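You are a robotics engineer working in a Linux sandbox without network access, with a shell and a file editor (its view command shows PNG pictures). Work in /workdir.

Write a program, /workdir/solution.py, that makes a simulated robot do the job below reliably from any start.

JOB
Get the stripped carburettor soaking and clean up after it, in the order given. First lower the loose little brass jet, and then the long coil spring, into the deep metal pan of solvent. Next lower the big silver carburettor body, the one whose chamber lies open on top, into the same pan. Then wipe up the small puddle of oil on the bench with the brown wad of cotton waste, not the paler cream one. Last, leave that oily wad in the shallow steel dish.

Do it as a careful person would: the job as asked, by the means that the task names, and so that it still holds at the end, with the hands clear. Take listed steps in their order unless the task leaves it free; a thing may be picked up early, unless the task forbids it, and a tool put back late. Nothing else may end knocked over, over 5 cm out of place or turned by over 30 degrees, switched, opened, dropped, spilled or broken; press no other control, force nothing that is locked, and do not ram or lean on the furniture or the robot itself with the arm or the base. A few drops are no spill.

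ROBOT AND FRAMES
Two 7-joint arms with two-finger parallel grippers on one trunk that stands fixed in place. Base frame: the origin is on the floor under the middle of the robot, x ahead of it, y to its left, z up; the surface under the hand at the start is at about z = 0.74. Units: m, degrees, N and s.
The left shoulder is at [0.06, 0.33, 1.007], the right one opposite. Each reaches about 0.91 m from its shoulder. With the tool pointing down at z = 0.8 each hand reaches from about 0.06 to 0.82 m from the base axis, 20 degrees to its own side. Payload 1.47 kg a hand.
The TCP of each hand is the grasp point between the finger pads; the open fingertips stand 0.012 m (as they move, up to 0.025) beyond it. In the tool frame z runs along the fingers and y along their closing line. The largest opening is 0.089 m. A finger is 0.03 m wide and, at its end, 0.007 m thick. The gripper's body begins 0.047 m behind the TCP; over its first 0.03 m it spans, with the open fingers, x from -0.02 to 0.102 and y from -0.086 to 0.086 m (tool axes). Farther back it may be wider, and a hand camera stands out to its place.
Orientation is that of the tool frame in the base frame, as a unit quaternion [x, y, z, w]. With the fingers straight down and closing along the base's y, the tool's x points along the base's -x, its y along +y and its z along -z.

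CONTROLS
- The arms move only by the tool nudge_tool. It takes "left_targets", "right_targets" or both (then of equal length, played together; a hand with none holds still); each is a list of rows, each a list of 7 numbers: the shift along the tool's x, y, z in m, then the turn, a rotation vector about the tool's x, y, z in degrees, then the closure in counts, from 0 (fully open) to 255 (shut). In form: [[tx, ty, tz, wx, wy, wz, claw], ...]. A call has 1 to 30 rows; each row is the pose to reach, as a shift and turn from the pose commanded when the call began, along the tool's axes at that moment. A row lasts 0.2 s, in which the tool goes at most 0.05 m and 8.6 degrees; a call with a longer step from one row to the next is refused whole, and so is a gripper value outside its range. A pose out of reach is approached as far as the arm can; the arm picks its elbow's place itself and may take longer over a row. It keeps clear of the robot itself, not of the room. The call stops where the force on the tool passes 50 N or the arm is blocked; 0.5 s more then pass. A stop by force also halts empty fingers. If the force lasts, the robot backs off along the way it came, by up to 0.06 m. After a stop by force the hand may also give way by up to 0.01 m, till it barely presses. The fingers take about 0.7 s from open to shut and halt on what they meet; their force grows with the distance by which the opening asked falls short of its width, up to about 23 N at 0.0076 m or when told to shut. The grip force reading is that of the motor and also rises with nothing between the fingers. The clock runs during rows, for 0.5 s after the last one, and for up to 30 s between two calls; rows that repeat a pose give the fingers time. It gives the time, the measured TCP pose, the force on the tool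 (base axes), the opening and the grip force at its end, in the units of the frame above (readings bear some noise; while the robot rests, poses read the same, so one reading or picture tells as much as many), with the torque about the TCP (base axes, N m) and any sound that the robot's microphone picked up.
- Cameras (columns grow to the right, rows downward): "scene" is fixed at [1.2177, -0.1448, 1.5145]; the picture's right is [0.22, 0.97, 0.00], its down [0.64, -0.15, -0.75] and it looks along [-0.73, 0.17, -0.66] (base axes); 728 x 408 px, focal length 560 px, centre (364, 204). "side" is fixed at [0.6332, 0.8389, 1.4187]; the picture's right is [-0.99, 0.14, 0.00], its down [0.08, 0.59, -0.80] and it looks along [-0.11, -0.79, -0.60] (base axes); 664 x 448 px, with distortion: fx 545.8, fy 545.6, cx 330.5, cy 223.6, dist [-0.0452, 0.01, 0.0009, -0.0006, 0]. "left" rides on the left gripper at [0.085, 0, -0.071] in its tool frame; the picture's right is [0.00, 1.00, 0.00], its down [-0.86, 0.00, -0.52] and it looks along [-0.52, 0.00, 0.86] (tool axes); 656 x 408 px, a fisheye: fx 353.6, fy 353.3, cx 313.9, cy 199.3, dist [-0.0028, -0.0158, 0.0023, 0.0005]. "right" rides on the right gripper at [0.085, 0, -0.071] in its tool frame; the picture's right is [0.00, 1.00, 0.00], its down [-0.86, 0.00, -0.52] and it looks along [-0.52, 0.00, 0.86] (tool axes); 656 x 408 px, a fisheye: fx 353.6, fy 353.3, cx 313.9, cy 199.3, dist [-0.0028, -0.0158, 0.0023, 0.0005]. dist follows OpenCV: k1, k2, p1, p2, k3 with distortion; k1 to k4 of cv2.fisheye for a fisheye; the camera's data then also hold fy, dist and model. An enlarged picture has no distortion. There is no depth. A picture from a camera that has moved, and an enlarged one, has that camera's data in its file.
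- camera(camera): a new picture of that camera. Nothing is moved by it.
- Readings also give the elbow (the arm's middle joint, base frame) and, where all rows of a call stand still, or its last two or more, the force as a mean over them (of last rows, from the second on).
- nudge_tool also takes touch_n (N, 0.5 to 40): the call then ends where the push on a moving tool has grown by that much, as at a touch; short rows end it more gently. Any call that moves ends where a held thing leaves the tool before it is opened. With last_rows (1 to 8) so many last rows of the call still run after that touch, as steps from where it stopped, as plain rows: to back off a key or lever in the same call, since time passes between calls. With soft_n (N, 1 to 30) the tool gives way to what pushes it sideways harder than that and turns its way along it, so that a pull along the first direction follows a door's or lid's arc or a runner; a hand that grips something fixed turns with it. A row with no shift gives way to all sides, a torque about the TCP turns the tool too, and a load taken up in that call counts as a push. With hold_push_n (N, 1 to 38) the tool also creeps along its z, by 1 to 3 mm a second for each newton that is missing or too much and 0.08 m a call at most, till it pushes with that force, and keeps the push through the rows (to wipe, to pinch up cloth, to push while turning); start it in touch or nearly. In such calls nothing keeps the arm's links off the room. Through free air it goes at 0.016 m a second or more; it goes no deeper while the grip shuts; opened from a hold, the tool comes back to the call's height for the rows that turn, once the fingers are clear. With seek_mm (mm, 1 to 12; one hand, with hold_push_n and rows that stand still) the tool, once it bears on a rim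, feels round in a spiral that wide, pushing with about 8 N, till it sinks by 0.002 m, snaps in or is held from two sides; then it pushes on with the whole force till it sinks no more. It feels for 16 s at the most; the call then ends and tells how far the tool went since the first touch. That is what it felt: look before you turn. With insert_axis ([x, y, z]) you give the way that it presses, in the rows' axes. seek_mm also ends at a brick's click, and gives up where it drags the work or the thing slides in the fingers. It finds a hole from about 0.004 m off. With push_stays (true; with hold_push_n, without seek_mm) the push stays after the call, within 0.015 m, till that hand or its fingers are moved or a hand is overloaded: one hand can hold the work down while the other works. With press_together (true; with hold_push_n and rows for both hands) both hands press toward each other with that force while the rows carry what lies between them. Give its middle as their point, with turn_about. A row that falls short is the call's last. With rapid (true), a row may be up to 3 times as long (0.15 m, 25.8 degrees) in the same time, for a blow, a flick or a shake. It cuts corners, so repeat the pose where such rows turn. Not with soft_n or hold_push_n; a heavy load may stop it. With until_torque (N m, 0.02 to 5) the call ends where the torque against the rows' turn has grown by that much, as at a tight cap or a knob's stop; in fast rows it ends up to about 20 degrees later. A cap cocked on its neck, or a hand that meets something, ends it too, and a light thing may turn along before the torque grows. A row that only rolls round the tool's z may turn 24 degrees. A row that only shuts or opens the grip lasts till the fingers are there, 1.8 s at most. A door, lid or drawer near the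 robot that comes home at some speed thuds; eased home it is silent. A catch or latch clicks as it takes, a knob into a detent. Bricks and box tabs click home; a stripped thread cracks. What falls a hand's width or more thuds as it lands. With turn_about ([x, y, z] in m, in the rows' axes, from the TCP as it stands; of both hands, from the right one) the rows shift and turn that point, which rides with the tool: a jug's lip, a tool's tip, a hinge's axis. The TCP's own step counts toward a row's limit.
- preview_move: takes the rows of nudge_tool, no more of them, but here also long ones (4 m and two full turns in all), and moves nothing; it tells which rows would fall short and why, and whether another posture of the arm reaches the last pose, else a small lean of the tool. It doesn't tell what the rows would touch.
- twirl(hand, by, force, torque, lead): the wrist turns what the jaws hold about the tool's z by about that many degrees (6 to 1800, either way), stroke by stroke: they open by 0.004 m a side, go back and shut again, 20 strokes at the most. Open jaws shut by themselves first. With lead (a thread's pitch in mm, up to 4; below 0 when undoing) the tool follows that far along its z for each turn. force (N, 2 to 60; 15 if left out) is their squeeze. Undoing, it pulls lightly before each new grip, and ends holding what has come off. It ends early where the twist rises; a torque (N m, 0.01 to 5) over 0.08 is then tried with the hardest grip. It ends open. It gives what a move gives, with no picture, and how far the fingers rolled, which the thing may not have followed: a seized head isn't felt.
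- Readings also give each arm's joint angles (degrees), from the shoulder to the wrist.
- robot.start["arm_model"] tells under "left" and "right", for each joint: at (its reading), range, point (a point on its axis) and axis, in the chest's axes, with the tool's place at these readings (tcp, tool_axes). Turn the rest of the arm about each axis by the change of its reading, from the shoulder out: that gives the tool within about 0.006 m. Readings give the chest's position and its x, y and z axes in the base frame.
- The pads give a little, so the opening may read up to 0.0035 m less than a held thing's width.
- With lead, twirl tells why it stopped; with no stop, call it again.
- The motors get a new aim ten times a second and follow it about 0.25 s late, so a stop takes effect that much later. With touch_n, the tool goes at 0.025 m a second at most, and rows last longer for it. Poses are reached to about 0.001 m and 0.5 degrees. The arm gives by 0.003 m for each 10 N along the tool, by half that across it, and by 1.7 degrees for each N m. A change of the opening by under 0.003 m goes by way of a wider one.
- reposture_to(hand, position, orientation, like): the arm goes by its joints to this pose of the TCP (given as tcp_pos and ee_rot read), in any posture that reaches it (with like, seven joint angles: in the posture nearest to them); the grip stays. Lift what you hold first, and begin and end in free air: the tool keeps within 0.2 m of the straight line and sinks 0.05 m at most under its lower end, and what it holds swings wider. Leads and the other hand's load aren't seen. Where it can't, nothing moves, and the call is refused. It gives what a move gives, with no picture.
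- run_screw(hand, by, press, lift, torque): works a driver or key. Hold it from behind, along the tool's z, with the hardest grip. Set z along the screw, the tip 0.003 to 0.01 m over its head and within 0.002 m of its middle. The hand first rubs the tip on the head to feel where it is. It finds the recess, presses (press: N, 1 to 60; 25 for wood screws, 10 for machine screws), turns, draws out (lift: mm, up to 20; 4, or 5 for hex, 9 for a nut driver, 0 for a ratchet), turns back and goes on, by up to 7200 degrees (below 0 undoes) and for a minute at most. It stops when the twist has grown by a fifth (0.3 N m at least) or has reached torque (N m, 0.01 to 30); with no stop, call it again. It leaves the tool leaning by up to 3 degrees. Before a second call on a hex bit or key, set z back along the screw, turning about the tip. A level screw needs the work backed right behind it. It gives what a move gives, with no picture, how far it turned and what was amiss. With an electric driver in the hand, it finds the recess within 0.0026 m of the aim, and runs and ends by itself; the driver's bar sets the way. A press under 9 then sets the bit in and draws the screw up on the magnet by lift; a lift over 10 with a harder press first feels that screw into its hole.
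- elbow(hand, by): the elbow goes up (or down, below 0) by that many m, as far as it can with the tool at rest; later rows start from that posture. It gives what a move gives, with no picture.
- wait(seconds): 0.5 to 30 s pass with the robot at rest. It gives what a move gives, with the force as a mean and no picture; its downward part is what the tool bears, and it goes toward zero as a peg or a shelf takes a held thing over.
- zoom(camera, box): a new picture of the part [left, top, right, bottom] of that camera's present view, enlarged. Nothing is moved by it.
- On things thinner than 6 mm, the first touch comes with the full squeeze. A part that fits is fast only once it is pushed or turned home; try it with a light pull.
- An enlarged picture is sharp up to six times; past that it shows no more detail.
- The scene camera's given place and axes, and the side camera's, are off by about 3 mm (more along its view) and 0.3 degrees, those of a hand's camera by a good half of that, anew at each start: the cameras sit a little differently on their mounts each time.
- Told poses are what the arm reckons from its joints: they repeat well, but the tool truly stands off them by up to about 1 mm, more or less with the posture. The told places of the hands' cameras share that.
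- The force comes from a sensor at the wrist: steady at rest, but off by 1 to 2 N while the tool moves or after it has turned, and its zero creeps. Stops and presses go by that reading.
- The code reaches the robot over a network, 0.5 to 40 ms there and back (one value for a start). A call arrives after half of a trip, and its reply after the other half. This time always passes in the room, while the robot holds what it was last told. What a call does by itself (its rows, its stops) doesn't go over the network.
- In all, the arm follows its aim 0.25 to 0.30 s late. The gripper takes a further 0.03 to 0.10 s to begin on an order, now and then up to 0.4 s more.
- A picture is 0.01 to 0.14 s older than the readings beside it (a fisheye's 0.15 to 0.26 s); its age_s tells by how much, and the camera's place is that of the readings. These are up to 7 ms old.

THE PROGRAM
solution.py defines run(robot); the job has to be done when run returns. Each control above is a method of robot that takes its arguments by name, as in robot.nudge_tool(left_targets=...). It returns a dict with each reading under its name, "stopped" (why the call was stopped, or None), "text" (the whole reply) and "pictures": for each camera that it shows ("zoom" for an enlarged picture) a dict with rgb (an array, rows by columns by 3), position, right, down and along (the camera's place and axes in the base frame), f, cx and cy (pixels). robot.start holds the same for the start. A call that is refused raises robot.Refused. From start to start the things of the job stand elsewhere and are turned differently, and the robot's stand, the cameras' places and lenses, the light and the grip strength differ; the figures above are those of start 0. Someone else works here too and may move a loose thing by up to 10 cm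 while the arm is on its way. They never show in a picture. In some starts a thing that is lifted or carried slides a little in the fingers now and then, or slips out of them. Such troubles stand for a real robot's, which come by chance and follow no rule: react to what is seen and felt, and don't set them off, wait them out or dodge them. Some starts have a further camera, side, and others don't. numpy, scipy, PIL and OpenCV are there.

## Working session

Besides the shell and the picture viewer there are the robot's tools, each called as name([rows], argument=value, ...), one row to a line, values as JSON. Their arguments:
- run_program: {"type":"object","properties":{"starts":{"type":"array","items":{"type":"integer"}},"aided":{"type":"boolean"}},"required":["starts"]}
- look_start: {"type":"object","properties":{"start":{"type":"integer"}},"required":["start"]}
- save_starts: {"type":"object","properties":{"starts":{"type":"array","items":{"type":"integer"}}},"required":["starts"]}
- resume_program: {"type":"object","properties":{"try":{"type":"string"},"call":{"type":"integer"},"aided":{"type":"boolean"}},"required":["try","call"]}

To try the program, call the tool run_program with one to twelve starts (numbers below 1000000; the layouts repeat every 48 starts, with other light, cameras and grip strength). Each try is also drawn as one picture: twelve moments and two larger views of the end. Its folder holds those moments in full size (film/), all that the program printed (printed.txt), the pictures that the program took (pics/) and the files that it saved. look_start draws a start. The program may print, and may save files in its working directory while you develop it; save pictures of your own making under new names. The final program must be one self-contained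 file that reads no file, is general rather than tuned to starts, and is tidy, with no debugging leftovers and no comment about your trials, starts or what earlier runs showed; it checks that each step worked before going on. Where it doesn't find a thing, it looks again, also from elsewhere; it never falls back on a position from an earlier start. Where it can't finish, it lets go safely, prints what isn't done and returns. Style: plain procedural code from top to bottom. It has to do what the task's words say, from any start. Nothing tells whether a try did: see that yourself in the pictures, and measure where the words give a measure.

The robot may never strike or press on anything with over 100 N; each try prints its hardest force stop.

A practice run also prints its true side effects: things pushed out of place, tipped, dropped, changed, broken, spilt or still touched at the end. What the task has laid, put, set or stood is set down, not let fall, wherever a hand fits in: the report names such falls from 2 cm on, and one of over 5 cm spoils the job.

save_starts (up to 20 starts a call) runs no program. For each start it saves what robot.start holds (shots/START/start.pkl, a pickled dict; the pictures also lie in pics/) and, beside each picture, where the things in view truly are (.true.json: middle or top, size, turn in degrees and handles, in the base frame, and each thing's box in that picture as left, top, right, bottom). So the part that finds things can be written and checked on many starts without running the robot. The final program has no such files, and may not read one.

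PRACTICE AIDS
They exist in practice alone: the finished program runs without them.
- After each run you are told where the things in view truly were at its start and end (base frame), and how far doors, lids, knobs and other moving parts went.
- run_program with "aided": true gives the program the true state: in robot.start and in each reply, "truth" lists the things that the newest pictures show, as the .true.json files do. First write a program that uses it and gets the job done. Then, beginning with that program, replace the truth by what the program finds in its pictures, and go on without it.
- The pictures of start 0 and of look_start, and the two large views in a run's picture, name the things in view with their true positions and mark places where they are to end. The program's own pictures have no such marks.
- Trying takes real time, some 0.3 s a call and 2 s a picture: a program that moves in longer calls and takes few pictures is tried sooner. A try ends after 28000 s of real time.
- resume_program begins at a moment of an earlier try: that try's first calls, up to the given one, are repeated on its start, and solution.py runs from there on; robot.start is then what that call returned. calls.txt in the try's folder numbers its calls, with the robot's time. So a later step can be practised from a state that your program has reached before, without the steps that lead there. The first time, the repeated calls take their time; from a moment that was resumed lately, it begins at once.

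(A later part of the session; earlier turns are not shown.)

run_program(starts=[0,1,2,3,4,6,7,8,9,10,11,12], aided=true)

```text
start 0: the program ran to its end; ended at 350 s after 165 calls; force stops 0; side effects: none; picture: runs/025_start0/film.png
truly, at the start (base frame, m): main jet middle [0.396, -0.06, 0.743], turned -90.0 degrees; wash pan middle [0.545, 0.303, 0.791], turned -48.0 degrees; slide spring middle [0.303, 0.259, 0.748], turned -94.0 degrees; stripped carburettor middle [0.77, 0.259, 0.785], turned -62.0 degrees; oily cotton waste middle [0.717, -0.134, 0.756]; steel parts dish middle [0.331, -0.306, 0.761], turned 141.0 degrees; choke knob middle [0.727, 0.243, 0.793], slid to 0.0 (shut 0.0, open 0.013)
truly, at the end (base frame, m): main jet middle [0.596, 0.301, 0.747], turned -95.0 degrees; wash pan middle [0.545, 0.303, 0.791], turned -48.0 degrees; slide spring middle [0.556, 0.363, 0.809], turned -32.0 degrees; stripped carburettor middle [0.539, 0.301, 0.789], turned -61.0 degrees; oily cotton waste middle [0.33, -0.312, 0.77]; steel parts dish middle [0.331, -0.306, 0.761], turned 141.0 degrees; fallen leaf middle [0.305, 0.642, 0.742], turned -125.0 degrees; fallen leaf middle [0.37, 0.73, 0.742], turned 153.0 degrees; sweet wrapper middle [0.583, 0.559, 0.74], its own corners [[0.561, 0.556, 0.74], [0.599, 0.545, 0.74], [0.605, 0.562, 0.74], [0.567, 0.574, 0.74]], 100% lying open; pilot jet middle [0.543, 0.295, 0.827], turned -61.0 degrees; big screwdriver middle [0.656, -0.361, 0.753], turned 33.0 degrees; choke knob middle [0.496, 0.284, 0.797], slid to 0.0 (shut 0.0, open 0.013); idle screw middle [0.537, 0.256, 0.823], turned to 180.0 degrees (shut 0.0, open 540.0); throttle lever middle [0.522, 0.263, 0.791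], turned to -0.0 degrees (shut 0.0, open 75.0)
truly, parts that move: choke knob slides from 0 (shut) to 13 (open) mm: 0 at the start, 0 to 0 on the way, 0 at the end; idle screw turns from 0 (shut) to 540 (open) degrees: 180 at the start, 180 to 180 on the way, 180 at the end; throttle lever turns from 0 (shut) to 75 (open) degrees: -0 at the start, -0 to -0 on the way, -0 at the end
All done.

start 1: the program ran to its end; ended at 319 s after 151 calls; force stops 0; side effects: none; picture: runs/025_start1/film.png
truly, at the start (base frame, m): main jet middle [0.396, -0.01, 0.743], turned -90.0 degrees; wash pan middle [0.609, 0.39, 0.791], turned -37.0 degrees; slide spring middle [0.371, 0.254, 0.748], turned 46.0 degrees; stripped carburettor middle [0.532, 0.123, 0.785], turned 53.0 degrees; oily cotton waste middle [0.717, -0.084, 0.756]; steel parts dish middle [0.366, -0.214, 0.761], turned 142.0 degrees; choke knob middle [0.565, 0.091, 0.793], slid to 0.0 (shut 0.0, open 0.013); idle screw middle [0.574, 0.139, 0.819], turned to 180.0 degrees (shut 0.0, open 540.0); throttle lever middle [0.574, 0.123, 0.787], turned to -0.0 degrees (shut 0.0, open 75.0)
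truly, at the end (base frame, m): main jet middle [0.661, 0.394, 0.747], turned -84.0 degrees; wash pan middle [0.609, 0.39, 0.791], turned -37.0 degrees; slide spring middle [0.603, 0.439, 0.772], turned 3.0 degrees; stripped carburettor middle [0.601, 0.384, 0.789], turned 54.0 degrees; oily cotton waste middle [0.366, -0.218, 0.77]; steel parts dish middle [0.366, -0.214, 0.761], turned 142.0 degrees; pebble middle [0.562, 0.597, 0.742], turned -40.0 degrees; fallen leaf middle [0.305, 0.692, 0.742], turned -125.0 degrees; pilot jet middle [0.605, 0.39, 0.827], turned 54.0 degrees; sweet wrapper middle [0.583, 0.609, 0.74], its own corners [[0.561, 0.606, 0.74], [0.599, 0.595, 0.74], [0.605, 0.612, 0.74], [0.566, 0.624, 0.74]], 100% lying open; idle screw middle [0.643, 0.401, 0.823], turned to 180.0 degrees (shut 0.0, open 540.0); fallen leaf middle [0.37, 0.78, 0.742], turned 153.0 degrees; throttle lever middle [0.643, 0.385, 0.791], turned to -0.0 degrees (shut 0.0, open 75.0); big screwdriver middle [0.657, -0.311, 0.753], turned 33.0 degrees; choke knob middle [0.635, 0.352, 0.797], slid to 0.0 (shut 0.0, open 0.013)
truly, parts that move: choke knob slides from 0 (shut) to 13 (open) mm: 0 at the start, 0 to 0 on the way, 0 at the end; idle screw turns from 0 (shut) to 540 (open) degrees: 180 at the start, 180 to 180 on the way, 180 at the end; throttle lever turns from 0 (shut) to 75 (open) degrees: -0 at the start, -0 to -0 on the way, -0 at the end
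All done.

start 2: the program ran to its end; ended at 335 s after 151 calls; force stops 0; side effects: none; picture: runs/025_start2/film.png
truly, at the start (base frame, m): main jet middle [0.346, 0.04, 0.743], turned -90.0 degrees; wash pan middle [0.503, 0.485, 0.791], turned -163.0 degrees; slide spring middle [0.236, 0.216, 0.748], turned 60.0 degrees; stripped carburettor middle [0.69, 0.181, 0.785], turned 93.0 degrees; oily cotton waste middle [0.667, -0.034, 0.756]; steel parts dish middle [0.298, -0.125, 0.761], turned -52.0 degrees; pilot jet middle [0.689, 0.188, 0.823], turned 93.0 degrees; idle screw middle [0.712, 0.22, 0.819], turned to 180.0 degrees (shut 0.0, open 540.0); throttle lever middle [0.722, 0.208, 0.787], turned to -0.0 degrees (shut 0.0, open 75.0)
truly, at the end (base frame, m): main jet middle [0.553, 0.504, 0.747], turned -71.0 degrees; wash pan middle [0.503, 0.485, 0.791], turned -163.0 degrees; slide spring middle [0.484, 0.545, 0.809], turned -160.0 degrees; stripped carburettor middle [0.496, 0.477, 0.789], turned 94.0 degrees; oily cotton waste middle [0.295, -0.129, 0.77]; steel parts dish middle [0.298, -0.125, 0.761], turned -52.0 degrees; pilot jet middle [0.495, 0.484, 0.827], turned 94.0 degrees; idle screw middle [0.517, 0.516, 0.823], turned to 180.0 degrees (shut 0.0, open 540.0); throttle lever middle [0.527, 0.504, 0.791], turned to -0.0 degrees (shut 0.0, open 75.0); choke knob middle [0.542, 0.474, 0.797], slid to 0.0 (shut 0.0, open 0.013); pebble middle [0.512, 0.647, 0.742], turned -40.0 degrees; sweet wrapper middle [0.533, 0.659, 0.74], its own corners [[0.511, 0.656, 0.74], [0.549, 0.645, 0.74], [0.555, 0.662, 0.74], [0.517, 0.674, 0.74]], 100% lying open; fallen leaf middle [0.255, 0.742, 0.742], turned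 -125.0 degrees; big screwdriver middle [0.607, -0.261, 0.753], turned 33.0 degrees; fallen leaf middle [0.32, 0.83, 0.742], turned 153.0 degrees
truly, parts that move: idle screw turns from 0 (shut) to 540 (open) degrees: 180 at the start, 180 to 180 on the way, 180 at the end; throttle lever turns from 0 (shut) to 75 (open) degrees: -0 at the start, -0 to -0 on the way, -0 at the end; choke knob slides from 0 (shut) to 13 (open) mm: 0 at the start, 0 to 0 on the way, 0 at the end
All done.

start 3: the program ran to its end; ended at 329 s after 151 calls; force stops 0; side effects: none; picture: runs/025_start3/film.png
truly, at the start (base frame, m): main jet middle [0.446, -0.06, 0.743], turned -90.0 degrees; wash pan middle [0.746, 0.246, 0.791], turned 170.0 degrees; slide spring middle [0.411, 0.134, 0.748], turned 104.0 degrees; stripped carburettor middle [0.618, 0.047, 0.785], turned 115.0 degrees; oily cotton waste middle [0.767, -0.134, 0.756]; steel parts dish middle [0.468, -0.332, 0.761], turned -46.0 degrees; idle screw middle [0.624, 0.092, 0.819], turned to 180.0 degrees (shut 0.0, open 540.0); throttle lever middle [0.637, 0.084, 0.787], turned to -0.0 degrees (shut 0.0, open 75.0); choke knob middle [0.662, 0.062, 0.793], slid to 0.0 (shut 0.0, open 0.013)
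truly, at the end (base frame, m): main jet middle [0.795, 0.239, 0.747], turned -97.0 degrees; wash pan middle [0.746, 0.246, 0.791], turned 170.0 degrees; slide spring middle [0.753, 0.315, 0.809], turned 173.0 degrees; stripped carburettor middle [0.735, 0.243, 0.789], turned 115.0 degrees; oily cotton waste middle [0.469, -0.334, 0.77]; steel parts dish middle [0.468, -0.332, 0.761], turned -46.0 degrees; fallen leaf middle [0.355, 0.642, 0.742], turned -125.0 degrees; fallen leaf middle [0.42, 0.73, 0.742], turned 153.0 degrees; pebble middle [0.612, 0.547, 0.742], turned -40.0 degrees; sweet wrapper middle [0.633, 0.559, 0.74], its own corners [[0.611, 0.556, 0.74], [0.649, 0.545, 0.74], [0.655, 0.562, 0.74], [0.617, 0.574, 0.74]], 100% lying open; big screwdriver middle [0.706, -0.361, 0.753], turned 33.0 degrees
truly, parts that move: idle screw turns from 0 (shut) to 540 (open) degrees: 180 at the start, 180 to 180 on the way, 180 at the end; throttle lever turns from 0 (shut) to 75 (open) degrees: -0 at the start, -0 to -0 on the way, -0 at the end; choke knob slides from 0 (shut) to 13 (open) mm: 0 at the start, 0 to 0 on the way, 0 at the end
All done.

start 4: the program ran to its end; ended at 337 s after 160 calls; force stops 0; side effects: none; picture: runs/025_start4/film.png
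truly, at the start (base frame, m): main jet middle [0.346, -0.06, 0.743], turned -90.0 degrees; wash pan middle [0.536, 0.296, 0.791], turned 45.0 degrees; slide spring middle [0.256, 0.015, 0.748], turned 43.0 degrees; stripped carburettor middle [0.551, 0.065, 0.785], turned 131.0 degrees; oily cotton waste middle [0.667, -0.134, 0.756]; steel parts dish middle [0.298, -0.199, 0.761], turned 149.0 degrees; idle screw middle [0.545, 0.109, 0.819], turned to 180.0 degrees (shut 0.0, open 540.0); throttle lever middle [0.56, 0.106, 0.787], turned to -0.0 degrees (shut 0.0, open 75.0); choke knob middle [0.59, 0.09, 0.793], slid to 0.0 (shut 0.0, open 0.013); big screwdriver middle [0.606, -0.361, 0.753], turned 33.0 degrees
truly, at the end (base frame, m): main jet middle [0.587, 0.294, 0.747], turned -93.0 degrees; wash pan middle [0.536, 0.296, 0.791], turned 45.0 degrees; slide spring middle [0.54, 0.365, 0.809], turned -178.0 degrees; stripped carburettor middle [0.53, 0.29, 0.789], turned 132.0 degrees; oily cotton waste middle [0.3, -0.204, 0.77]; steel parts dish middle [0.298, -0.199, 0.761], turned 149.0 degrees; pebble middle [0.512, 0.547, 0.742], turned -40.0 degrees; sweet wrapper middle [0.533, 0.559, 0.74], its own corners [[0.511, 0.556, 0.74], [0.549, 0.545, 0.74], [0.555, 0.562, 0.74], [0.517, 0.574, 0.74]], 100% lying open; fallen leaf middle [0.255, 0.642, 0.742], turned -125.0 degrees; idle screw middle [0.523, 0.334, 0.823], turned to 180.0 degrees (shut 0.0, open 540.0); big screwdriver middle [0.606, -0.361, 0.753], turned 33.0 degrees; fallen leaf middle [0.32, 0.73, 0.742], turned 153.0 degrees; throttle lever middle [0.538, 0.33, 0.791], turned to -0.0 degrees (shut 0.0, open 75.0); pilot jet middle [0.525, 0.295, 0.827], turned 132.0 degrees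; choke knob middle [0.568, 0.315, 0.797], slid to 0.0 (shut 0.0, open 0.013)
truly, parts that move: idle screw turns from 0 (shut) to 540 (open) degrees: 180 at the start, 180 to 180 on the way, 180 at the end; throttle lever turns from 0 (shut) to 75 (open) degrees: -0 at the start, -0 to -0 on the way, -0 at the end; choke knob slides from 0 (shut) to 13 (open) mm: 0 at the start, 0 to 0 on the way, 0 at the end
All done.

start 6: the program ran to its end; ended at 387 s after 189 calls; force stops 0; side effects: none; picture: runs/025_start6/film.png
truly, at the start (base frame, m): main jet middle [0.396, 0.04, 0.743], turned -90.0 degrees; wash pan middle [0.581, 0.242, 0.791], turned 5.0 degrees; slide spring middle [0.286, 0.11, 0.748], turned -33.0 degrees; stripped carburettor middle [0.852, 0.294, 0.785], turned 88.0 degrees; oily cotton waste middle [0.717, -0.034, 0.756]; steel parts dish middle [0.344, -0.188, 0.761], turned -38.0 degrees
truly, at the end (base frame, m): main jet middle [0.632, 0.234, 0.747], turned -100.0 degrees; wash pan middle [0.581, 0.242, 0.791], turned 5.0 degrees; slide spring middle [0.577, 0.302, 0.809], turned 8.0 degrees; stripped carburettor middle [0.571, 0.239, 0.789], turned 26.0 degrees; oily cotton waste middle [0.345, -0.189, 0.77]; steel parts dish middle [0.344, -0.188, 0.761], turned -38.0 degrees; pebble middle [0.562, 0.647, 0.742], turned -40.0 degrees; sweet wrapper middle [0.583, 0.659, 0.74], its own corners [[0.561, 0.656, 0.74], [0.599, 0.645, 0.74], [0.605, 0.662, 0.74], [0.567, 0.674, 0.74]], 100% lying open; fallen leaf middle [0.305, 0.742, 0.742], turned -125.0 degrees; fallen leaf middle [0.37, 0.83, 0.742], turned 153.0 degrees; big screwdriver middle [0.657, -0.261, 0.753], turned 33.0 degrees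; pilot jet middle [0.577, 0.243, 0.827], turned 26.0 degrees; idle screw middle [0.615, 0.235, 0.823], turned to 179.9 degrees (shut 0.0, open 540.0); throttle lever middle [0.608, 0.221, 0.791], turned to -0.0 degrees (shut 0.0, open 75.0); choke knob middle [0.585, 0.196, 0.797], slid to 0.0 (shut 0.0, open 0.013)
truly, parts that move: idle screw turns from 0 (shut) to 540 (open) degrees: 180 at the start, 179.9 to 180 on the way, 179.9 at the end; choke knob slides from 0 (shut) to 13 (open) mm: 0 at the start, 0 to 0 on the way, 0 at the end; throttle lever turns from 0 (shut) to 75 (open) degrees: -0 at the start, -0 to -0 on the way, -0 at the end
All done.

start 7: the program ran to its end; ended at 376 s after 179 calls; force stops 0; side effects: none; picture: runs/025_start7/film.png
truly, at the start (base frame, m): main jet middle [0.396, -0.01, 0.743], turned -90.0 degrees; wash pan middle [0.677, 0.377, 0.791], turned 61.0 degrees; slide spring middle [0.35, 0.204, 0.748], turned 90.0 degrees; stripped carburettor middle [0.892, 0.249, 0.785], turned 113.0 degrees; oily cotton waste middle [0.717, -0.084, 0.756]; steel parts dish middle [0.356, -0.169, 0.761], turned 92.0 degrees
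truly, at the end (base frame, m): main jet middle [0.729, 0.38, 0.747], turned -86.0 degrees; wash pan middle [0.677, 0.377, 0.791], turned 61.0 degrees; slide spring middle [0.66, 0.45, 0.809], turned -166.0 degrees; stripped carburettor middle [0.67, 0.368, 0.789], turned 128.0 degrees; oily cotton waste middle [0.355, -0.172, 0.77]; steel parts dish middle [0.356, -0.169, 0.761], turned 92.0 degrees; pebble middle [0.562, 0.597, 0.742], turned -40.0 degrees; fallen leaf middle [0.305, 0.692, 0.742], turned -125.0 degrees; sweet wrapper middle [0.583, 0.609, 0.74], its own corners [[0.561, 0.606, 0.74], [0.599, 0.595, 0.74], [0.605, 0.612, 0.74], [0.567, 0.624, 0.74]], 100% lying open; fallen leaf middle [0.37, 0.78, 0.742], turned 153.0 degrees; idle screw middle [0.666, 0.413, 0.823], turned to 180.0 degrees (shut 0.0, open 540.0); pilot jet middle [0.666, 0.374, 0.827], turned 128.0 degrees; big screwdriver middle [0.657, -0.311, 0.753], turned 33.0 degrees; throttle lever middle [0.681, 0.408, 0.791], turned to -0.0 degrees (shut 0.0, open 75.0); choke knob middle [0.71, 0.392, 0.797], slid to 0.0 (shut 0.0, open 0.013)
truly, parts that move: idle screw turns from 0 (shut) to 540 (open) degrees: 180 at the start, 180 to 180 on the way, 180 at the end; throttle lever turns from 0 (shut) to 75 (open) degrees: -0 at the start, -0 to -0 on the way, -0 at the end; choke knob slides from 0 (shut) to 13 (open) mm: 0 at the start, 0 to 0 on the way, 0 at the end
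All done.

start 8: the program ran to its end; ended at 415 s after 174 calls; force stops 0; side effects: none; picture: runs/025_start8/film.png
truly, at the start (base frame, m): main jet middle [0.396, -0.01, 0.743], turned -90.0 degrees; wash pan middle [0.551, 0.275, 0.791], turned 179.0 degrees; slide spring middle [0.268, 0.064, 0.748], turned -79.0 degrees; stripped carburettor middle [0.716, 0.165, 0.785], turned 83.0 degrees; oily cotton waste middle [0.717, -0.084, 0.756]; steel parts dish middle [0.358, -0.152, 0.761], turned 64.0 degrees
truly, at the end (base frame, m): main jet middle [0.602, 0.269, 0.747], turned -97.0 degrees; wash pan middle [0.551, 0.275, 0.791], turned 179.0 degrees; slide spring middle [0.557, 0.335, 0.809], turned -13.0 degrees; stripped carburettor middle [0.543, 0.271, 0.789], turned 83.0 degrees; oily cotton waste middle [0.359, -0.153, 0.77]; steel parts dish middle [0.358, -0.152, 0.761], turned 64.0 degrees; fallen leaf middle [0.305, 0.692, 0.742], turned -125.0 degrees; sweet wrapper middle [0.583, 0.609, 0.74], its own corners [[0.561, 0.606, 0.74], [0.599, 0.595, 0.74], [0.605, 0.612, 0.74], [0.567, 0.624, 0.74]], 100% lying open; fallen leaf middle [0.37, 0.78, 0.742], turned 153.0 degrees; idle screw middle [0.572, 0.305, 0.823], turned to 180.0 degrees (shut 0.0, open 540.0); pilot jet middle [0.544, 0.278, 0.827], turned 83.0 degrees; big screwdriver middle [0.657, -0.311, 0.753], turned 33.0 degrees; throttle lever middle [0.579, 0.291, 0.791], turned to -0.0 degrees (shut 0.0, open 75.0); choke knob middle [0.588, 0.259, 0.797], slid to 0.0 (shut 0.0, open 0.013)
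truly, parts that move: idle screw turns from 0 (shut) to 540 (open) degrees: 180 at the start, 180 to 180 on the way, 180 at the end; throttle lever turns from 0 (shut) to 75 (open) degrees: -0 at the start, -0 to -0 on the way, -0 at the end; choke knob slides from 0 (shut) to 13 (open) mm: 0 at the start, 0 to 0 on the way, 0 at the end
All done.

start 9: the program ran to its end; ended at 317 s after 151 calls; force stops 0; side effects: none; picture: runs/025_start9/film.png
truly, at the start (base frame, m): main jet middle [0.346, -0.06, 0.743], turned -90.0 degrees; wash pan middle [0.603, 0.304, 0.791], turned 32.0 degrees; slide spring middle [0.465, 0.051, 0.748], turned -4.0 degrees; stripped carburettor middle [0.606, 0.081, 0.785], turned 134.0 degrees; oily cotton waste middle [0.667, -0.134, 0.756]; steel parts dish middle [0.31, -0.188, 0.761], turned 175.0 degrees; idle screw middle [0.597, 0.125, 0.819], turned to 180.0 degrees (shut 0.0, open 540.0); throttle lever middle [0.613, 0.122, 0.787], turned to -0.0 degrees (shut 0.0, open 75.0); choke knob middle [0.643, 0.108, 0.793], slid to 0.0 (shut 0.0, open 0.013)
truly, at the end (base frame, m): main jet middle [0.653, 0.301, 0.747], turned -92.0 degrees; wash pan middle [0.603, 0.304, 0.791], turned 32.0 degrees; slide spring middle [0.599, 0.374, 0.809], turned 2.0 degrees; stripped carburettor middle [0.595, 0.297, 0.789], turned 134.0 degrees; oily cotton waste middle [0.311, -0.191, 0.77]; steel parts dish middle [0.31, -0.188, 0.761], turned 175.0 degrees; sweet wrapper middle [0.533, 0.559, 0.74], its own corners [[0.511, 0.556, 0.74], [0.549, 0.545, 0.74], [0.555, 0.562, 0.74], [0.516, 0.574, 0.74]], 100% lying open; fallen leaf middle [0.255, 0.642, 0.742], turned -125.0 degrees; big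 screwdriver middle [0.607, -0.361, 0.753], turned 33.0 degrees; fallen leaf middle [0.32, 0.73, 0.742], turned 153.0 degrees; idle screw middle [0.586, 0.341, 0.823], turned to 180.0 degrees (shut 0.0, open 540.0); pilot jet middle [0.59, 0.303, 0.827], turned 134.0 degrees; throttle lever middle [0.601, 0.338, 0.791], turned to -0.0 degrees (shut 0.0, open 75.0); choke knob middle [0.632, 0.325, 0.797], slid to 0.0 (shut 0.0, open 0.013)
truly, parts that move: idle screw turns from 0 (shut) to 540 (open) degrees: 180 at the start, 180 to 180 on the way, 180 at the end; throttle lever turns from 0 (shut) to 75 (open) degrees: -0 at the start, -0 to -0 on the way, -0 at the end; choke knob slides from 0 (shut) to 13 (open) mm: 0 at the start, 0 to 0 on the way, 0 at the end
All done.

start 10: the program ran to its end; ended at 324 s after 151 calls; force stops 0; side effects: none; picture: runs/025_start10/film.png
truly, at the start (base frame, m): main jet middle [0.396, -0.06, 0.743], turned -90.0 degrees; wash pan middle [0.692, 0.325, 0.791], turned -92.0 degrees; slide spring middle [0.379, 0.018, 0.748], turned 50.0 degrees; stripped carburettor middle [0.687, 0.078, 0.785], turned 105.0 degrees; oily cotton waste middle [0.717, -0.134, 0.756]; steel parts dish middle [0.324, -0.419, 0.761], turned 171.0 degrees
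truly, at the end (base frame, m): wash pan middle [0.692, 0.325, 0.791], turned -92.0 degrees; slide spring middle [0.696, 0.392, 0.809], turned 7.0 degrees; stripped carburettor middle [0.685, 0.317, 0.789], turned 106.0 degrees; oily cotton waste middle [0.321, -0.424, 0.77]; steel parts dish middle [0.324, -0.419, 0.761], turned 171.0 degrees; fallen leaf middle [0.305, 0.642, 0.742], turned -125.0 degrees; pebble middle [0.562, 0.547, 0.742], turned -40.0 degrees; fallen leaf middle [0.37, 0.73, 0.742], turned 153.0 degrees; sweet wrapper middle [0.583, 0.559, 0.74], its own corners [[0.561, 0.556, 0.74], [0.599, 0.545, 0.74], [0.605, 0.562, 0.74], [0.567, 0.574, 0.74]], 100% lying open; big screwdriver middle [0.656, -0.361, 0.753], turned 33.0 degrees; idle screw middle [0.697, 0.36, 0.823], turned to 180.0 degrees (shut 0.0, open 540.0); pilot jet middle [0.683, 0.324, 0.827], turned 106.0 degrees
truly, parts that move: choke knob slides from 0 (shut) to 13 (open) mm: 0 at the start, 0 to 0 on the way, -0 at the end; idle screw turns from 0 (shut) to 540 (open) degrees: 180 at the start, 180 to 180 on the way, 180 at the end; throttle lever turns from 0 (shut) to 75 (open) degrees: -0 at the start, -0 to -0 on the way, -0 at the end
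All done.

start 11: the program ran to its end; ended at 369 s after 181 calls; force stops 0; side effects: none; picture: runs/025_start11/film.png
truly, at the start (base frame, m): main jet middle [0.396, -0.06, 0.743], turned -90.0 degrees; wash pan middle [0.575, 0.175, 0.791], turned 13.0 degrees; slide spring middle [0.366, 0.077, 0.748], turned 151.0 degrees; stripped carburettor middle [0.89, 0.196, 0.785], turned -61.0 degrees; oily cotton waste middle [0.717, -0.134, 0.756]; steel parts dish middle [0.416, -0.456, 0.761], turned 165.0 degrees
truly, at the end (base frame, m): main jet middle [0.626, 0.156, 0.747], turned -103.0 degrees; wash pan middle [0.575, 0.175, 0.791], turned 13.0 degrees; slide spring middle [0.598, 0.236, 0.809], turned 138.0 degrees; stripped carburettor middle [0.567, 0.175, 0.789], turned -46.0 degrees; oily cotton waste middle [0.412, -0.457, 0.77]; steel parts dish middle [0.416, -0.456, 0.761], turned 165.0 degrees; fallen leaf middle [0.305, 0.642, 0.742], turned -125.0 degrees; pebble middle [0.562, 0.547, 0.742], turned -40.0 degrees; fallen leaf middle [0.37, 0.73, 0.742], turned 153.0 degrees; sweet wrapper middle [0.583, 0.559, 0.74], its own corners [[0.561, 0.556, 0.74], [0.599, 0.545, 0.74], [0.605, 0.562, 0.74], [0.567, 0.574, 0.74]], 100% lying open; big screwdriver middle [0.656, -0.361, 0.753], turned 33.0 degrees; pilot jet middle [0.572, 0.169, 0.827], turned -46.0 degrees
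truly, parts that move: choke knob slides from 0 (shut) to 13 (open) mm: 0 at the start, 0 to 0 on the way, 0 at the end; idle screw turns from 0 (shut) to 540 (open) degrees: 180 at the start, 180 to 180 on the way, 180 at the end; throttle lever turns from 0 (shut) to 75 (open) degrees: -0 at the start, -0 to -0 on the way, -0 at the end
All done.

start 12: the program ran to its end; ended at 319 s after 151 calls; force stops 0; side effects: none; picture: runs/025_start12/film.png
truly, at the start (base frame, m): main jet middle [0.396, -0.01, 0.743], turned -90.0 degrees; wash pan middle [0.605, 0.33, 0.791], turned -31.0 degrees; slide spring middle [0.405, 0.229, 0.748], turned -131.0 degrees; stripped carburettor middle [0.701, 0.114, 0.785], turned -117.0 degrees; oily cotton waste middle [0.717, -0.084, 0.756]; steel parts dish middle [0.35, -0.242, 0.761], turned -135.0 degrees; idle screw middle [0.663, 0.091, 0.819], turned to 180.0 degrees (shut 0.0, open 540.0); throttle lever middle [0.66, 0.107, 0.787], turned to -0.0 degrees (shut 0.0, open 75.0); choke knob middle [0.663, 0.14, 0.793], slid to 0.0 (shut 0.0, open 0.013)
truly, at the end (base frame, m): main jet middle [0.654, 0.329, 0.747], turned -91.0 degrees; wash pan middle [0.605, 0.33, 0.791], turned -31.0 degrees; slide spring middle [0.6, 0.395, 0.809], turned -155.0 degrees; stripped carburettor middle [0.6, 0.328, 0.789], turned -117.0 degrees; oily cotton waste middle [0.35, -0.247, 0.77]; steel parts dish middle [0.35, -0.242, 0.761], turned -135.0 degrees; pebble middle [0.562, 0.597, 0.742], turned -40.0 degrees; fallen leaf middle [0.305, 0.692, 0.742], turned -125.0 degrees; sweet wrapper middle [0.583, 0.609, 0.74], its own corners [[0.561, 0.606, 0.74], [0.599, 0.595, 0.74],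 [0.605, 0.612, 0.74], [0.567, 0.624, 0.74]], 100% lying open; choke knob middle [0.562, 0.354, 0.797], slid to 0.0 (shut 0.0, open 0.013); fallen leaf middle [0.37, 0.78, 0.742], turned 153.0 degrees; idle screw middle [0.561, 0.305, 0.823], turned to 180.0 degrees (shut 0.0, open 540.0); pilot jet middle [0.596, 0.321, 0.827], turned -117.0 degrees; throttle lever middle [0.559, 0.321, 0.791], turned to -0.0 degrees (shut 0.0, open 75.0); big screwdriver middle [0.657, -0.311, 0.753], turned 33.0 degrees
truly, parts that move: idle screw turns from 0 (shut) to 540 (open) degrees: 180 at the start, 180 to 180 on the way, 180 at the end; throttle lever turns from 0 (shut) to 75 (open) degrees: -0 at the start, -0 to -0 on the way, -0 at the end; choke knob slides from 0 (shut) to 13 (open) mm: 0 at the start, 0 to 0 on the way, 0 at the end
All done.
```

```bash
cd /workdir; cat > dev/events.sh <<'E'
#!/bin/bash
for r in $(ls -dv runs/$1_start*); do echo "$r: $(grep -c camera $r/trace.txt) pics, surveys $(grep -c 'camera.*survey' $r/trace.txt), wipes $(grep -c 'camera.*oil_left' $r/trace.txt)"; grep "STOP\|heard" $r/trace.txt | grep -v "touch\|push on" | cut -c1-210; done
E
chmod +x dev/events.sh; dev/events.sh 025; grep -h STOP runs/025_start0/trace.txt | cut -c1-220; ls runs/025_start0 runs/025_start0/film
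```

```text
runs/025_start0: 39 pics, surveys 5, wipes 2
  61.8 33 soak_part>pick_part>move l [0.398, -0.061, 0.765] w 0.0289 g 0.0 F [-0.3, -0.1, 0.3] STOP stopped in row 26 (left hand): the force on the tool changed
  88.0 47 soak_part>pick_part>move l [0.469, -0.018, 0.765] w 0.0289 g 0.2 F [0.2, -0.3, 0.4] STOP stopped in row 25 (left hand): the force on the tool changed
 110.6 58 soak_part>set_down>move l [0.59, 0.302, 0.772] w 0.0082 g 22.6 F [0.2, -0.2, 0.0] STOP stopped in row 10 (left hand): the force on the tool changed
 158.0 70 soak_part>pick_part>move l [0.304, 0.261, 0.764] w 0.0371 g 0.2 F [0.1, 0.1, 0.3] STOP stopped in row 25 (left hand): the force on the tool changed
 225.8 106 soak_carburettor>set_down>move l [0.538, 0.304, 0.833] w 0.0547 g 23.2 F [-0.2, 0.2, -2.8] STOP stopped in row 10 (left hand): the force on the tool changed
 339.1 157 put_wad_in_dish>set_down>move r [0.329, -0.313, 0.782] w 0.0381 g 8.8 F [0.1, 0.2, 1.1] STOP stopped in row 5 (right hand): the force on the tool changed
runs/025_start1: 36 pics, surveys 5, wipes 2
  63.7 33 soak_part>pick_part>move l [0.398, -0.013, 0.766] w 0.0288 g 0.1 F [0.2, 0.1, 0.0] STOP stopped in row 25 (left hand): the force on the tool changed
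  87.0 44 soak_part>set_down>move l [0.655, 0.393, 0.773] w 0.0072 g 21.5 F [0.1, 0.0, 0.6] STOP stopped in row 9 (left hand): the force on the tool changed 
 134.7 56 soak_part>pick_part>move l [0.376, 0.253, 0.765] w 0.0368 g 0.0 F [-0.7, 0.1, 1.9] STOP stopped in row 25 (left hand): the force on the tool changed
 200.9 92 soak_carburettor>set_down>move l [0.6, 0.381, 0.837] w 0.0547 g 22.0 F [-0.1, 0.4, -2.7] STOP stopped in row 8 (left hand): the force on the tool changed 
 245.8 117 wipe_oil>move r [0.539, -0.09, 0.768] w 0.0376 g 8.7 F [-0.4, 0.3, 1.5] STOP stopped in row 14 (right hand): the force on the tool change
 307.9 143 put_wad_in_dish>set_down>move r [0.368, -0.216, 0.783] w 0.0376 g 8.2 F [-0.1, 0.0, 1.1] STOP stopped in row 5 (right hand): the force on the tool changed
runs/025_start2: 36 pics, surveys 5, wipes 2
  66.7 33 soak_part>pick_part>move l [0.347, 0.041, 0.765] w 0.0287 g 0.1 F [0.2, 0.0, 0.2] STOP stopped in row 25 (left hand): the force on the tool changed
  89.9 44 soak_part>set_down>move l [0.545, 0.502, 0.772] w 0.0073 g 27.3 F [-0.1, 0.0, 0.3] STOP stopped in row 10 (left hand): the force on the tool changed
 138.5 56 soak_part>pick_part>move l [0.237, 0.216, 0.764] w 0.0371 g 0.0 F [0.3, 0.0, 0.4] STOP stopped in row 26 (left hand): the force on the tool changed
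 209.0 92 soak_carburettor>set_down>move l [0.494, 0.481, 0.834] w 0.0549 g 28.0 F [0.4, 0.2, -3.2] STOP stopped in row 10 (left hand): the force on the tool changed
 255.1 117 wipe_oil>move r [0.494, -0.048, 0.769] w 0.0371 g 9.2 F [-0.6, -0.5, 1.0] STOP stopped in row 14 (right hand): the force on the tool change
 323.4 143 put_wad_in_dish>set_down>move r [0.298, -0.126, 0.783] w 0.0371 g 9.2 F [0.0, -0.1, 1.2] STOP stopped in row 4 (right hand): the force on the tool changed
runs/025_start3: 36 pics, surveys 5, wipes 2
  65.5 33 soak_part>pick_part>move l [0.445, -0.06, 0.765] w 0.0288 g 0.0 F [0.4, -0.2, 0.4] STOP stopped in row 25 (left hand): the force on the tool changed
  88.9 44 soak_part>set_down>move l [0.787, 0.239, 0.772] w 0.0068 g 28.0 F [0.2, -0.1, 0.6] STOP stopped in row 10 (left hand): the force on the tool changed
 137.8 56 soak_part>pick_part>move l [0.411, 0.136, 0.765] w 0.0367 g 0.1 F [-0.1, 0.2, 0.6] STOP stopped in row 25 (left hand): the force on the tool changed
 204.4 92 soak_carburettor>set_down>move l [0.732, 0.246, 0.834] w 0.0547 g 28.3 F [0.3, -0.1, -2.1] STOP stopped in row 10 (left hand): the force on the tool changed
 249.8 117 wipe_oil>move r [0.578, -0.146, 0.773] w 0.0367 g 8.5 F [-0.2, -0.4, 1.4] STOP stopped in row 13 (right hand): the force on the tool change
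 318.0 143 put_wad_in_dish>set_down>move r [0.47, -0.332, 0.786] w 0.0367 g 8.9 F [-0.7, 0.0, 1.8] STOP stopped in row 4 (right hand): the force on the tool changed
runs/025_start4: 39 pics, surveys 5, wipes 2
  62.3 33 soak_part>pick_part>move l [0.348, -0.062, 0.765] w 0.0283 g 0.1 F [-0.2, 0.4, 0.6] STOP stopped in row 24 (left hand): the force on the tool changed
  84.5 44 soak_part>set_down>move l [0.58, 0.295, 0.772] w 0.0071 g 24.6 F [0.0, 0.4, 0.3] STOP stopped in row 10 (left hand): the force on the tool changed
 151.3 65 soak_part>pick_part>move l [0.298, -0.065, 0.764] w 0.0368 g 0.1 F [-0.2, 0.0, 0.6] STOP stopped in row 25 (left hand): the force on the tool changed
 215.8 101 soak_carburettor>set_down>move l [0.527, 0.292, 0.84] w 0.0547 g 24.4 F [0.2, 0.0, -2.9] STOP stopped in row 6 (left hand): the force on the tool changed 
 326.6 152 put_wad_in_dish>set_down>move r [0.3, -0.203, 0.781] w 0.0368 g 8.2 F [0.1, 0.3, 1.3] STOP stopped in row 6 (right hand): the force on the tool changed
runs/025_start6: 47 pics, surveys 5, wipes 2
  65.3 33 soak_part>pick_part>move l [0.396, 0.041, 0.765] w 0.0289 g 0.1 F [-0.3, 0.4, 0.1] STOP stopped in row 25 (left hand): the force on the tool changed
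  87.8 44 soak_part>set_down>move l [0.626, 0.235, 0.772] w 0.0067 g 27.4 F [-0.2, -0.5, 0.8] STOP stopped in row 9 (left hand): the force on the tool changed 
 134.7 56 soak_part>pick_part>move l [0.286, 0.111, 0.765] w 0.0375 g 0.0 F [-0.1, -0.2, 0.4] STOP stopped in row 25 (left hand): the force on the tool changed
 212.2 102 soak_carburettor>take_carburettor>move l [0.847, 0.299, 0.828] w 0.0721 g 0.0 F [0.6, 0.3, 0.5] STOP stopped in row 9 (left hand): the force on the tool changed 
 265.1 130 soak_carburettor>set_down>move l [0.57, 0.24, 0.834] w 0.0551 g 27.4 F [0.0, 0.4, -3.8] STOP stopped in row 10 (left hand): the force on the tool changed
 311.4 155 wipe_oil>move r [0.585, 0.021, 0.772] w 0.0375 g 8.5 F [0.2, -0.6, 2.0] STOP stopped in row 13 (right hand): the force on the tool change
 375.5 181 put_wad_in_dish>set_down>move r [0.346, -0.186, 0.786] w 0.0375 g 8.4 F [0.0, -0.1, 2.2] STOP stopped in row 3 (right hand): the force on the tool changed
runs/025_start7: 44 pics, surveys 5, wipes 2
  65.5 33 soak_part>pick_part>move l [0.396, -0.011, 0.765] w 0.0287 g 0.2 F [-0.7, -0.2, 0.5] STOP stopped in row 25 (left hand): the force on the tool changed
  88.9 44 soak_part>set_down>move l [0.721, 0.379, 0.773] w 0.0066 g 20.8 F [0.1, 0.1, 0.2] STOP stopped in row 9 (left hand): the force on the tool changed 
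 155.1 65 soak_part>pick_part>move l [0.28, 0.265, 0.765] w 0.0371 g 0.1 F [-0.1, 0.3, 0.3] STOP stopped in row 26 (left hand): the force on the tool changed
 211.8 98 soak_carburettor>set_down>move l [0.861, 0.228, 0.838] w 0.057 g 20.8 F [-0.1, 0.2, -2.7] STOP stopped in row 10 (left hand): the force on the tool changed
 254.7 120 soak_carburettor>set_down>move l [0.668, 0.371, 0.834] w 0.0553 g 20.8 F [0.2, 0.3, -2.5] STOP stopped in row 10 (left hand): the force on the tool changed
 301.3 145 wipe_oil>move r [0.539, -0.087, 0.768] w 0.0374 g 8.5 F [-0.1, -0.4, 1.4] STOP stopped in row 14 (right hand): the force on the tool change
 364.2 171 put_wad_in_dish>set_down>move r [0.356, -0.168, 0.783] w 0.0374 g 8.7 F [-0.2, 0.0, 1.2] STOP stopped in row 5 (right hand): the force on the tool changed
runs/025_start8: 45 pics, surveys 10, wipes 2
  62.9 33 soak_part>pick_part>move l [0.396, -0.011, 0.765] w 0.0288 g 0.0 F [0.0, 0.0, 0.0] STOP stopped in row 25 (left hand): the force on the tool changed
  84.9 44 soak_part>set_down>move l [0.594, 0.27, 0.772] w 0.0073 g 22.2 F [0.1, 0.0, 0.8] STOP stopped in row 10 (left hand): the force on the tool changed
 224.1 79 soak_part>pick_part>move l [0.303, 0.157, 0.764] w 0.0367 g 0.1 F [-0.2, 0.2, 0.3] STOP stopped in row 25 (left hand): the force on the tool changed
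 291.6 115 soak_carburettor>set_down>move l [0.543, 0.269, 0.837] w 0.0548 g 22.3 F [-0.1, 0.0, -3.5] STOP stopped in row 8 (left hand): the force on the tool changed 
 403.4 166 put_wad_in_dish>set_down>move r [0.36, -0.148, 0.782] w 0.0375 g 8.3 F [-0.3, -0.5, 1.3] STOP stopped in row 4 (right hand): the force on the tool changed
runs/025_start9: 36 pics, surveys 5, wipes 2
  62.9 33 soak_part>pick_part>move l [0.345, -0.059, 0.765] w 0.0288 g 0.2 F [0.0, -0.1, 0.7] STOP stopped in row 25 (left hand): the force on the tool changed
  85.9 44 soak_part>set_down>move l [0.644, 0.302, 0.772] w 0.0073 g 27.6 F [0.0, -0.1, 0.3] STOP stopped in row 11 (left hand): the force on the tool changed
 132.7 56 soak_part>pick_part>move l [0.467, 0.052, 0.764] w 0.0367 g 0.1 F [0.1, -0.1, 0.0] STOP stopped in row 25 (left hand): the force on the tool changed
 196.0 92 soak_carburettor>set_down>move l [0.59, 0.301, 0.834] w 0.0548 g 28.0 F [-0.3, 0.3, -2.4] STOP stopped in row 10 (left hand): the force on the tool changed
 240.5 117 wipe_oil>move r [0.482, -0.147, 0.769] w 0.0363 g 8.9 F [-0.5, 0.0, 1.8] STOP stopped in row 14 (right hand): the force on the tool change
 306.2 143 put_wad_in_dish>set_down>move r [0.31, -0.187, 0.782] w 0.0363 g 9.4 F [-0.1, 0.0, 1.6] STOP stopped in row 5 (right hand): the force on the tool changed
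runs/025_start10: 36 pics, surveys 5, wipes 2
  64.8 33 soak_part>pick_part>move l [0.398, -0.062, 0.765] w 0.0285 g 0.1 F [-0.1, 0.0, 0.4] STOP stopped in row 25 (left hand): the force on the tool changed
  88.0 44 soak_part>set_down>move l [0.738, 0.323, 0.772] w 0.0073 g 27.7 F [0.1, -0.4, 0.3] STOP stopped in row 10 (left hand): the force on the tool changed
 137.8 56 soak_part>pick_part>move l [0.382, 0.018, 0.764] w 0.0365 g 0.1 F [0.3, 0.3, 0.8] STOP stopped in row 25 (left hand): the force on the tool changed
 204.9 92 soak_carburettor>set_down>move l [0.684, 0.321, 0.833] w 0.0553 g 27.8 F [0.0, 0.0, -2.5] STOP stopped in row 10 (left hand): the force on the tool changed
 251.1 117 wipe_oil>move r [0.535, -0.137, 0.768] w 0.0367 g 8.5 F [0.0, -0.1, 1.8] STOP stopped in row 14 (right hand): the force on the tool change
 313.9 143 put_wad_in_dish>set_down>move r [0.318, -0.426, 0.782] w 0.0367 g 8.7 F [0.2, 0.0, 1.6] STOP stopped in row 5 (right hand): the force on the tool changed
runs/025_start11: 45 pics, surveys 5, wipes 2
  85.8 44 soak_part>pick_part>move l [0.346, -0.079, 0.765] w 0.0289 g 0.0 F [-0.1, 0.0, 0.0] STOP stopped in row 26 (left hand): the force on the tool changed
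 108.4 55 soak_part>set_down>move l [0.62, 0.16, 0.773] w 0.0068 g 27.5 F [-0.2, 0.1, 0.2] STOP stopped in row 9 (left hand): the force on the tool changed 
 154.7 67 soak_part>pick_part>move l [0.368, 0.077, 0.765] w 0.0364 g 0.2 F [0.1, 0.0, -0.3] STOP stopped in row 25 (left hand): the force on the tool changed
 207.7 100 soak_carburettor>set_down>move l [0.856, 0.19, 0.836] w 0.0571 g 28.3 F [0.8, 0.3, -2.5] STOP stopped in row 10 (left hand): the force on the tool changed
 252.2 122 soak_carburettor>set_down>move l [0.566, 0.175, 0.833] w 0.0547 g 28.0 F [-0.1, -0.5, -3.9] STOP stopped in row 10 (left hand): the force on the tool changed
 296.6 147 wipe_oil>move r [0.534, -0.135, 0.769] w 0.0371 g 8.8 F [-0.1, -0.6, 1.7] STOP stopped in row 14 (right hand): the force on the tool change
 358.5 173 put_wad_in_dish>set_down>move r [0.417, -0.456, 0.783] w 0.0371 g 8.7 F [0.1, -0.1, 1.3] STOP stopped in row 4 (right hand): the force on the tool changed
runs/025_start12: 36 pics, surveys 5, wipes 2
  64.2 33 soak_part>pick_part>move l [0.396, -0.01, 0.765] w 0.0288 g 0.1 F [0.3, -0.1, 0.6] STOP stopped in row 25 (left hand): the force on the tool changed
  86.6 44 soak_part>set_down>move l [0.647, 0.328, 0.772] w 0.0072 g 21.6 F [0.3, 0.0, 0.6] STOP stopped in row 9 (left hand): the force on the tool changed 
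 133.7 56 soak_part>pick_part>move l [0.405, 0.229, 0.764] w 0.0369 g 0.1 F [0.1, -0.1, 0.6] STOP stopped in row 25 (left hand): the force on the tool changed
 200.6 92 soak_carburettor>set_down>move l [0.598, 0.324, 0.834] w 0.0552 g 22.1 F [0.2, -0.1, -3.0] STOP stopped in row 10 (left hand): the force on the tool changed
 308.7 143 put_wad_in_dish>set_down>move r [0.35, -0.244, 0.782] w 0.0381 g 8.6 F [0.0, 0.0, 1.0] STOP stopped in row 5 (right hand): the force on the tool changed
  61.8 33 soak_part>pick_part>move l [0.398, -0.061, 0.765] w 0.0289 g 0.0 F [-0.3, -0.1, 0.3] STOP stopped in row 26 (left hand): the force on the tool changed
  88.0 47 soak_part>pick_part>move l [0.469, -0.018, 0.765] w 0.0289 g 0.2 F [0.2, -0.3, 0.4] STOP stopped in row 25 (left hand): the force on the tool changed
 110.6 58 soak_part>set_down>move l [0.59, 0.302, 0.772] w 0.0082 g 22.6 F [0.2, -0.2, 0.0] STOP stopped in row 10 (left hand): the force on the tool changed
 158.0 70 soak_part>pick_part>move l [0.304, 0.261, 0.764] w 0.0371 g 0.2 F [0.1, 0.1, 0.3] STOP stopped in row 25 (left hand): the force on the tool changed
 225.8 106 soak_carburettor>set_down>move l [0.538, 0.304, 0.833] w 0.0547 g 23.2 F [-0.2, 0.2, -2.8] STOP stopped in row 10 (left hand): the force on the tool changed
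 339.1 157 put_wad_in_dish>set_down>move r [0.329, -0.313, 0.782] w 0.0381 g 8.8 F [0.1, 0.2, 1.1] STOP stopped in row 5 (right hand): the force on the tool changed
runs/025_start0:
calls.txt
film
film.png
log.json
pics
printed.txt
solution.py
trace.txt

runs/025_start0/film:
00_0s.png
01_19s.png
02_36s.png
03_57s.png
04_79s.png
05_100s.png
06_149s.png
07_180s.png
08_217s.png
09_257s.png
10_306s.png
11_350s.png
```

```bash
cd /workdir; for r in $(ls -dv runs/0{08,09,1}*); do echo "$r $(grep -c 'left the tool' $r/printed.txt $r/calls.txt | cut -d: -f2 | tr '\n' ' ')"; done | awk '$2+$3>0' ; head -c 600 runs/025_start0/calls.txt; grep -n "left the tool" -B4 runs/016_start1*/printed.txt | cut -c1-250 | head -40; sed -n '/take_carb/,$p' runs/025_start6/trace.txt | head -50 | cut -c1-170
```

```text
runs/008_start5 1 0 
runs/008_start7 1 0 
runs/009_start5 1 0 
runs/010_start5 1 0 
runs/011_start6 1 0 
runs/012_start5 2 0 
runs/013_start13 1 0 
runs/014_start13 1 0 
runs/016_start8 1 0 
runs/016_start19 1 0 
1 3.5 s reposture_to
2 4.5 s nudge_tool
3 5.6 s nudge_tool
4 9.0 s reposture_to
5 9.9 s nudge_tool
6 11.1 s nudge_tool
7 13.6 s nudge_tool
8 13.6 s camera
9 15.8 s nudge_tool
10 15.8 s camera
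11 18.8 s nudge_tool
12 21.9 s nudge_tool
13 21.9 s camera
14 23.9 s nudge_tool
15 23.9 s camera
16 26.1 s nudge_tool
17 26.1 s camera
18 29.5 s nudge_tool
19 29.5 s camera
20 31.9 s nudge_tool
21 31.9 s camera
22 36.4 s nudge_tool
23 38.3 s nudge_tool
24 38.3 s camera
25 42.0 s nudge_tool
26 42.0 s camera
27 50.0 s nudge_tool
28 53.8 s nudge_tool
29 53.8 s camera
30 57.5 s nudge_tool
31 61.8 s nudge_toolruns/016_start19/printed.txt-2-   short -0.0033
runs/016_start19/printed.txt-3-   shut 18.9 [-0.024 -0.003  0.035] z 0.785 tilt 0 w 0.0552 2.7
runs/016_start19/printed.txt-4-   lift 20.5 [-0.024 -0.003  0.035] z 0.798 tilt 1 w 0.0552 -4.3
runs/016_start19/printed.txt-5-   high 22.9 [-0.166 -0.025  0.057] z 0.793 tilt 81 w 0.034 0.6
runs/016_start19/printed.txt:6:  !! 23.7 stopped in row 2 (left hand): the held thing left the tool; the commanded pose is now the measured one [] [0.891, 0.2223, 0.949]
 170.7 80 soak_carburettor>take_carburettor>travel>move l [0.842, 0.29, 0.901] w 0.0797 g 0.0 F [0.3, 0.3, -0.5] 
 174.3 81 soak_carburettor>take_carburettor>travel>move l [0.842, 0.291, 0.88] w 0.0797 g 0.1 F [0.2, -0.1, 0.2] 
 175.9 82 camera left soak_carburettor>take_carburettor
 175.9   spot flange 0.015 1.57 [0.852, 0.29] 88
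 175.9 83 soak_carburettor>take_carburettor>move l [0.843, 0.291, 0.852] w 0.0797 g 0.1 F [0.1, 0.3, -0.4] 
 179.8 84 soak_carburettor>take_carburettor>move l [0.842, 0.29, 0.836] w 0.0797 g 0.0 F [-0.3, -0.3, 0.0] 
 182.2 85 soak_carburettor>take_carburettor>move l [0.842, 0.291, 0.837] w 0.0797 g 0.0 F [0.1, -0.4, -0.1] 
 183.2 86 soak_carburettor>take_carburettor>set_grip l [0.842, 0.291, 0.837] w 0.0567 g 27.9 F [-0.3, 0.6, -0.2] 
 184.6 87 soak_carburettor>move l [0.842, 0.29, 0.848] w 0.0567 g 28.3 F [0.0, -0.1, -4.2] 
 186.2 88 soak_carburettor>move l [0.841, 0.3, 0.851] w 0.0381 g 27.2 F [-1.2, -2.5, 2.6] 
 190.5 89 soak_carburettor>let_go>set_grip l [0.841, 0.301, 0.849] w 0.0799 g 0.0 F [-0.6, -0.1, -0.1] 
 191.9 90 soak_carburettor>let_go>rise>move l [0.842, 0.301, 0.9] w 0.0799 g 0.1 F [-0.2, 0.0, 0.3] 
 193.5 91 soak_carburettor>let_go>rise>move l [0.842, 0.301, 0.9] w 0.0799 g 0.1 F [-0.3, -0.1, 0.1] 
 194.5 92 soak_carburettor>in_pan>locate>confirm>look>travel>move l [0.544, 0.249, 0.956] w 0.0888 g 0.1 F [-0.4, -0.1, 0.2] 
 197.8 93 camera left soak_carburettor>in_pan>locate>confirm>look
 197.8   spot pan 0.12 1.87 [0.578, 0.243] 0
 197.8 94 camera left soak_carburettor>in_pan
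 197.8 95 soak_carburettor>locate>confirm>look>travel>move l [0.806, 0.302, 0.916] w 0.0888 g 0.0 F [-0.5, -0.6, 0.4] 
 200.7 96 camera left soak_carburettor>locate>confirm>look
 200.7   spot carburettor 0.12 1.43 [0.859, 0.302] 0
 200.7 97 camera left soak_carburettor>carburettor_pose
 200.7   spot flange 0.03 1.56 [0.845, 0.298] 35
 200.7 98 soak_carburettor>take_carburettor>travel>move l [0.846, 0.299, 0.9] w 0.0721 g 0.1 F [-0.1, -0.2, 0.3] 
 206.1 99 soak_carburettor>take_carburettor>travel>move l [0.847, 0.299, 0.873] w 0.0721 g 0.1 F [0.1, -0.4, -0.3] 
 208.2 100 camera left soak_carburettor>take_carburettor
 208.2   spot flange 0.015 1.6 [0.846, 0.298] 35
 208.2 101 soak_carburettor>take_carburettor>move l [0.846, 0.299, 0.842] w 0.0721 g 0.0 F [-0.1, 0.1, 0.5] 
 212.2 102 soak_carburettor>take_carburettor>move l [0.847, 0.299, 0.828] w 0.0721 g 0.0 F [0.6, 0.3, 0.5] STOP stopped in row 9 (left hand): the force on the tool change
 214.8 103 soak_carburettor>take_carburettor>move l [0.847, 0.299, 0.829] w 0.0721 g 0.1 F [-0.1, -0.1, -0.3] 
 215.9 104 soak_carburettor>take_carburettor>set_grip l [0.847, 0.299, 0.829] w 0.0551 g 28.0 F [-0.8, -0.1, -0.2] 
 217.3 105 soak_carburettor>move l [0.847, 0.299, 0.84] w 0.0551 g 28.1 F [0.0, -0.1, -4.9] 
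 218.9 106 soak_carburettor>move l [0.715, 0.125, 0.844] w 0.0365 g 27.9 F [0.5, 1.6, 2.8] 
 223.5 107 soak_carburettor>let_go>set_grip l [0.715, 0.123, 0.842] w 0.0713 g 0.0 F [-0.1, -0.1, -0.4] 
 225.7 108 soak_carburettor>let_go>rise>move l [0.715, 0.123, 0.9] w 0.0713 g 0.0 F [0.1, -0.2, -0.2] 
 227.3 109 soak_carburettor>let_go>rise>move l [0.715, 0.123, 0.899] w 0.0713 g 0.1 F [0.1, -0.3, -0.4] 
 228.4 110 soak_carburettor>in_pan>locate>confirm>look>travel>move l [0.543, 0.25, 0.957] w 0.0888 g 0.0 F [0.2, -0.1, -0.2] 
 230.8 111 camera left soak_carburettor>in_pan>locate>confirm>look
 230.8   spot pan 0.12 1.87 [0.58, 0.242] 0
 230.8 112 camera left soak_carburettor>in_pan
 230.8 113 soak_carburettor>locate>confirm>look>travel>move l [0.681, 0.135, 0.916] w 0.0888 g 0.1 F [0.0, -0.3, -0.4] 
 233.1 114 camera left soak_carburettor>locate>confirm>look
 233.1   spot carburettor 0.12 1.2 [0.733, 0.149] 0
 233.1 115 soak_carburettor>locate>confirm>look>travel>move l [0.698, 0.158, 0.916] w 0.0888 g 0.1 F [-0.5, -0.1, -0.7] 
 234.2 116 camera left soak_carburettor>locate>confirm>look
 234.2   spot carburettor 0.12 1.14 [0.733, 0.149] 0
 234.2 117 camera left soak_carburettor>carburettor_pose
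 234.2   spot flange 0.03 1.57 [0.719, 0.147] 26
 234.2 118 soak_carburettor>take_carburettor>travel>move l [0.722, 0.15, 0.899] w 0.0721 g 0.1 F [0.0, 0.1, -0.4] 
 239.6 119 soak_carburettor>take_carburettor>travel>move l [0.723, 0.149, 0.873] w 0.0721 g 0.1 F [0.2, -0.3, 0.3] 
 241.6 120 camera left soak_carburettor>take_carburettor
```

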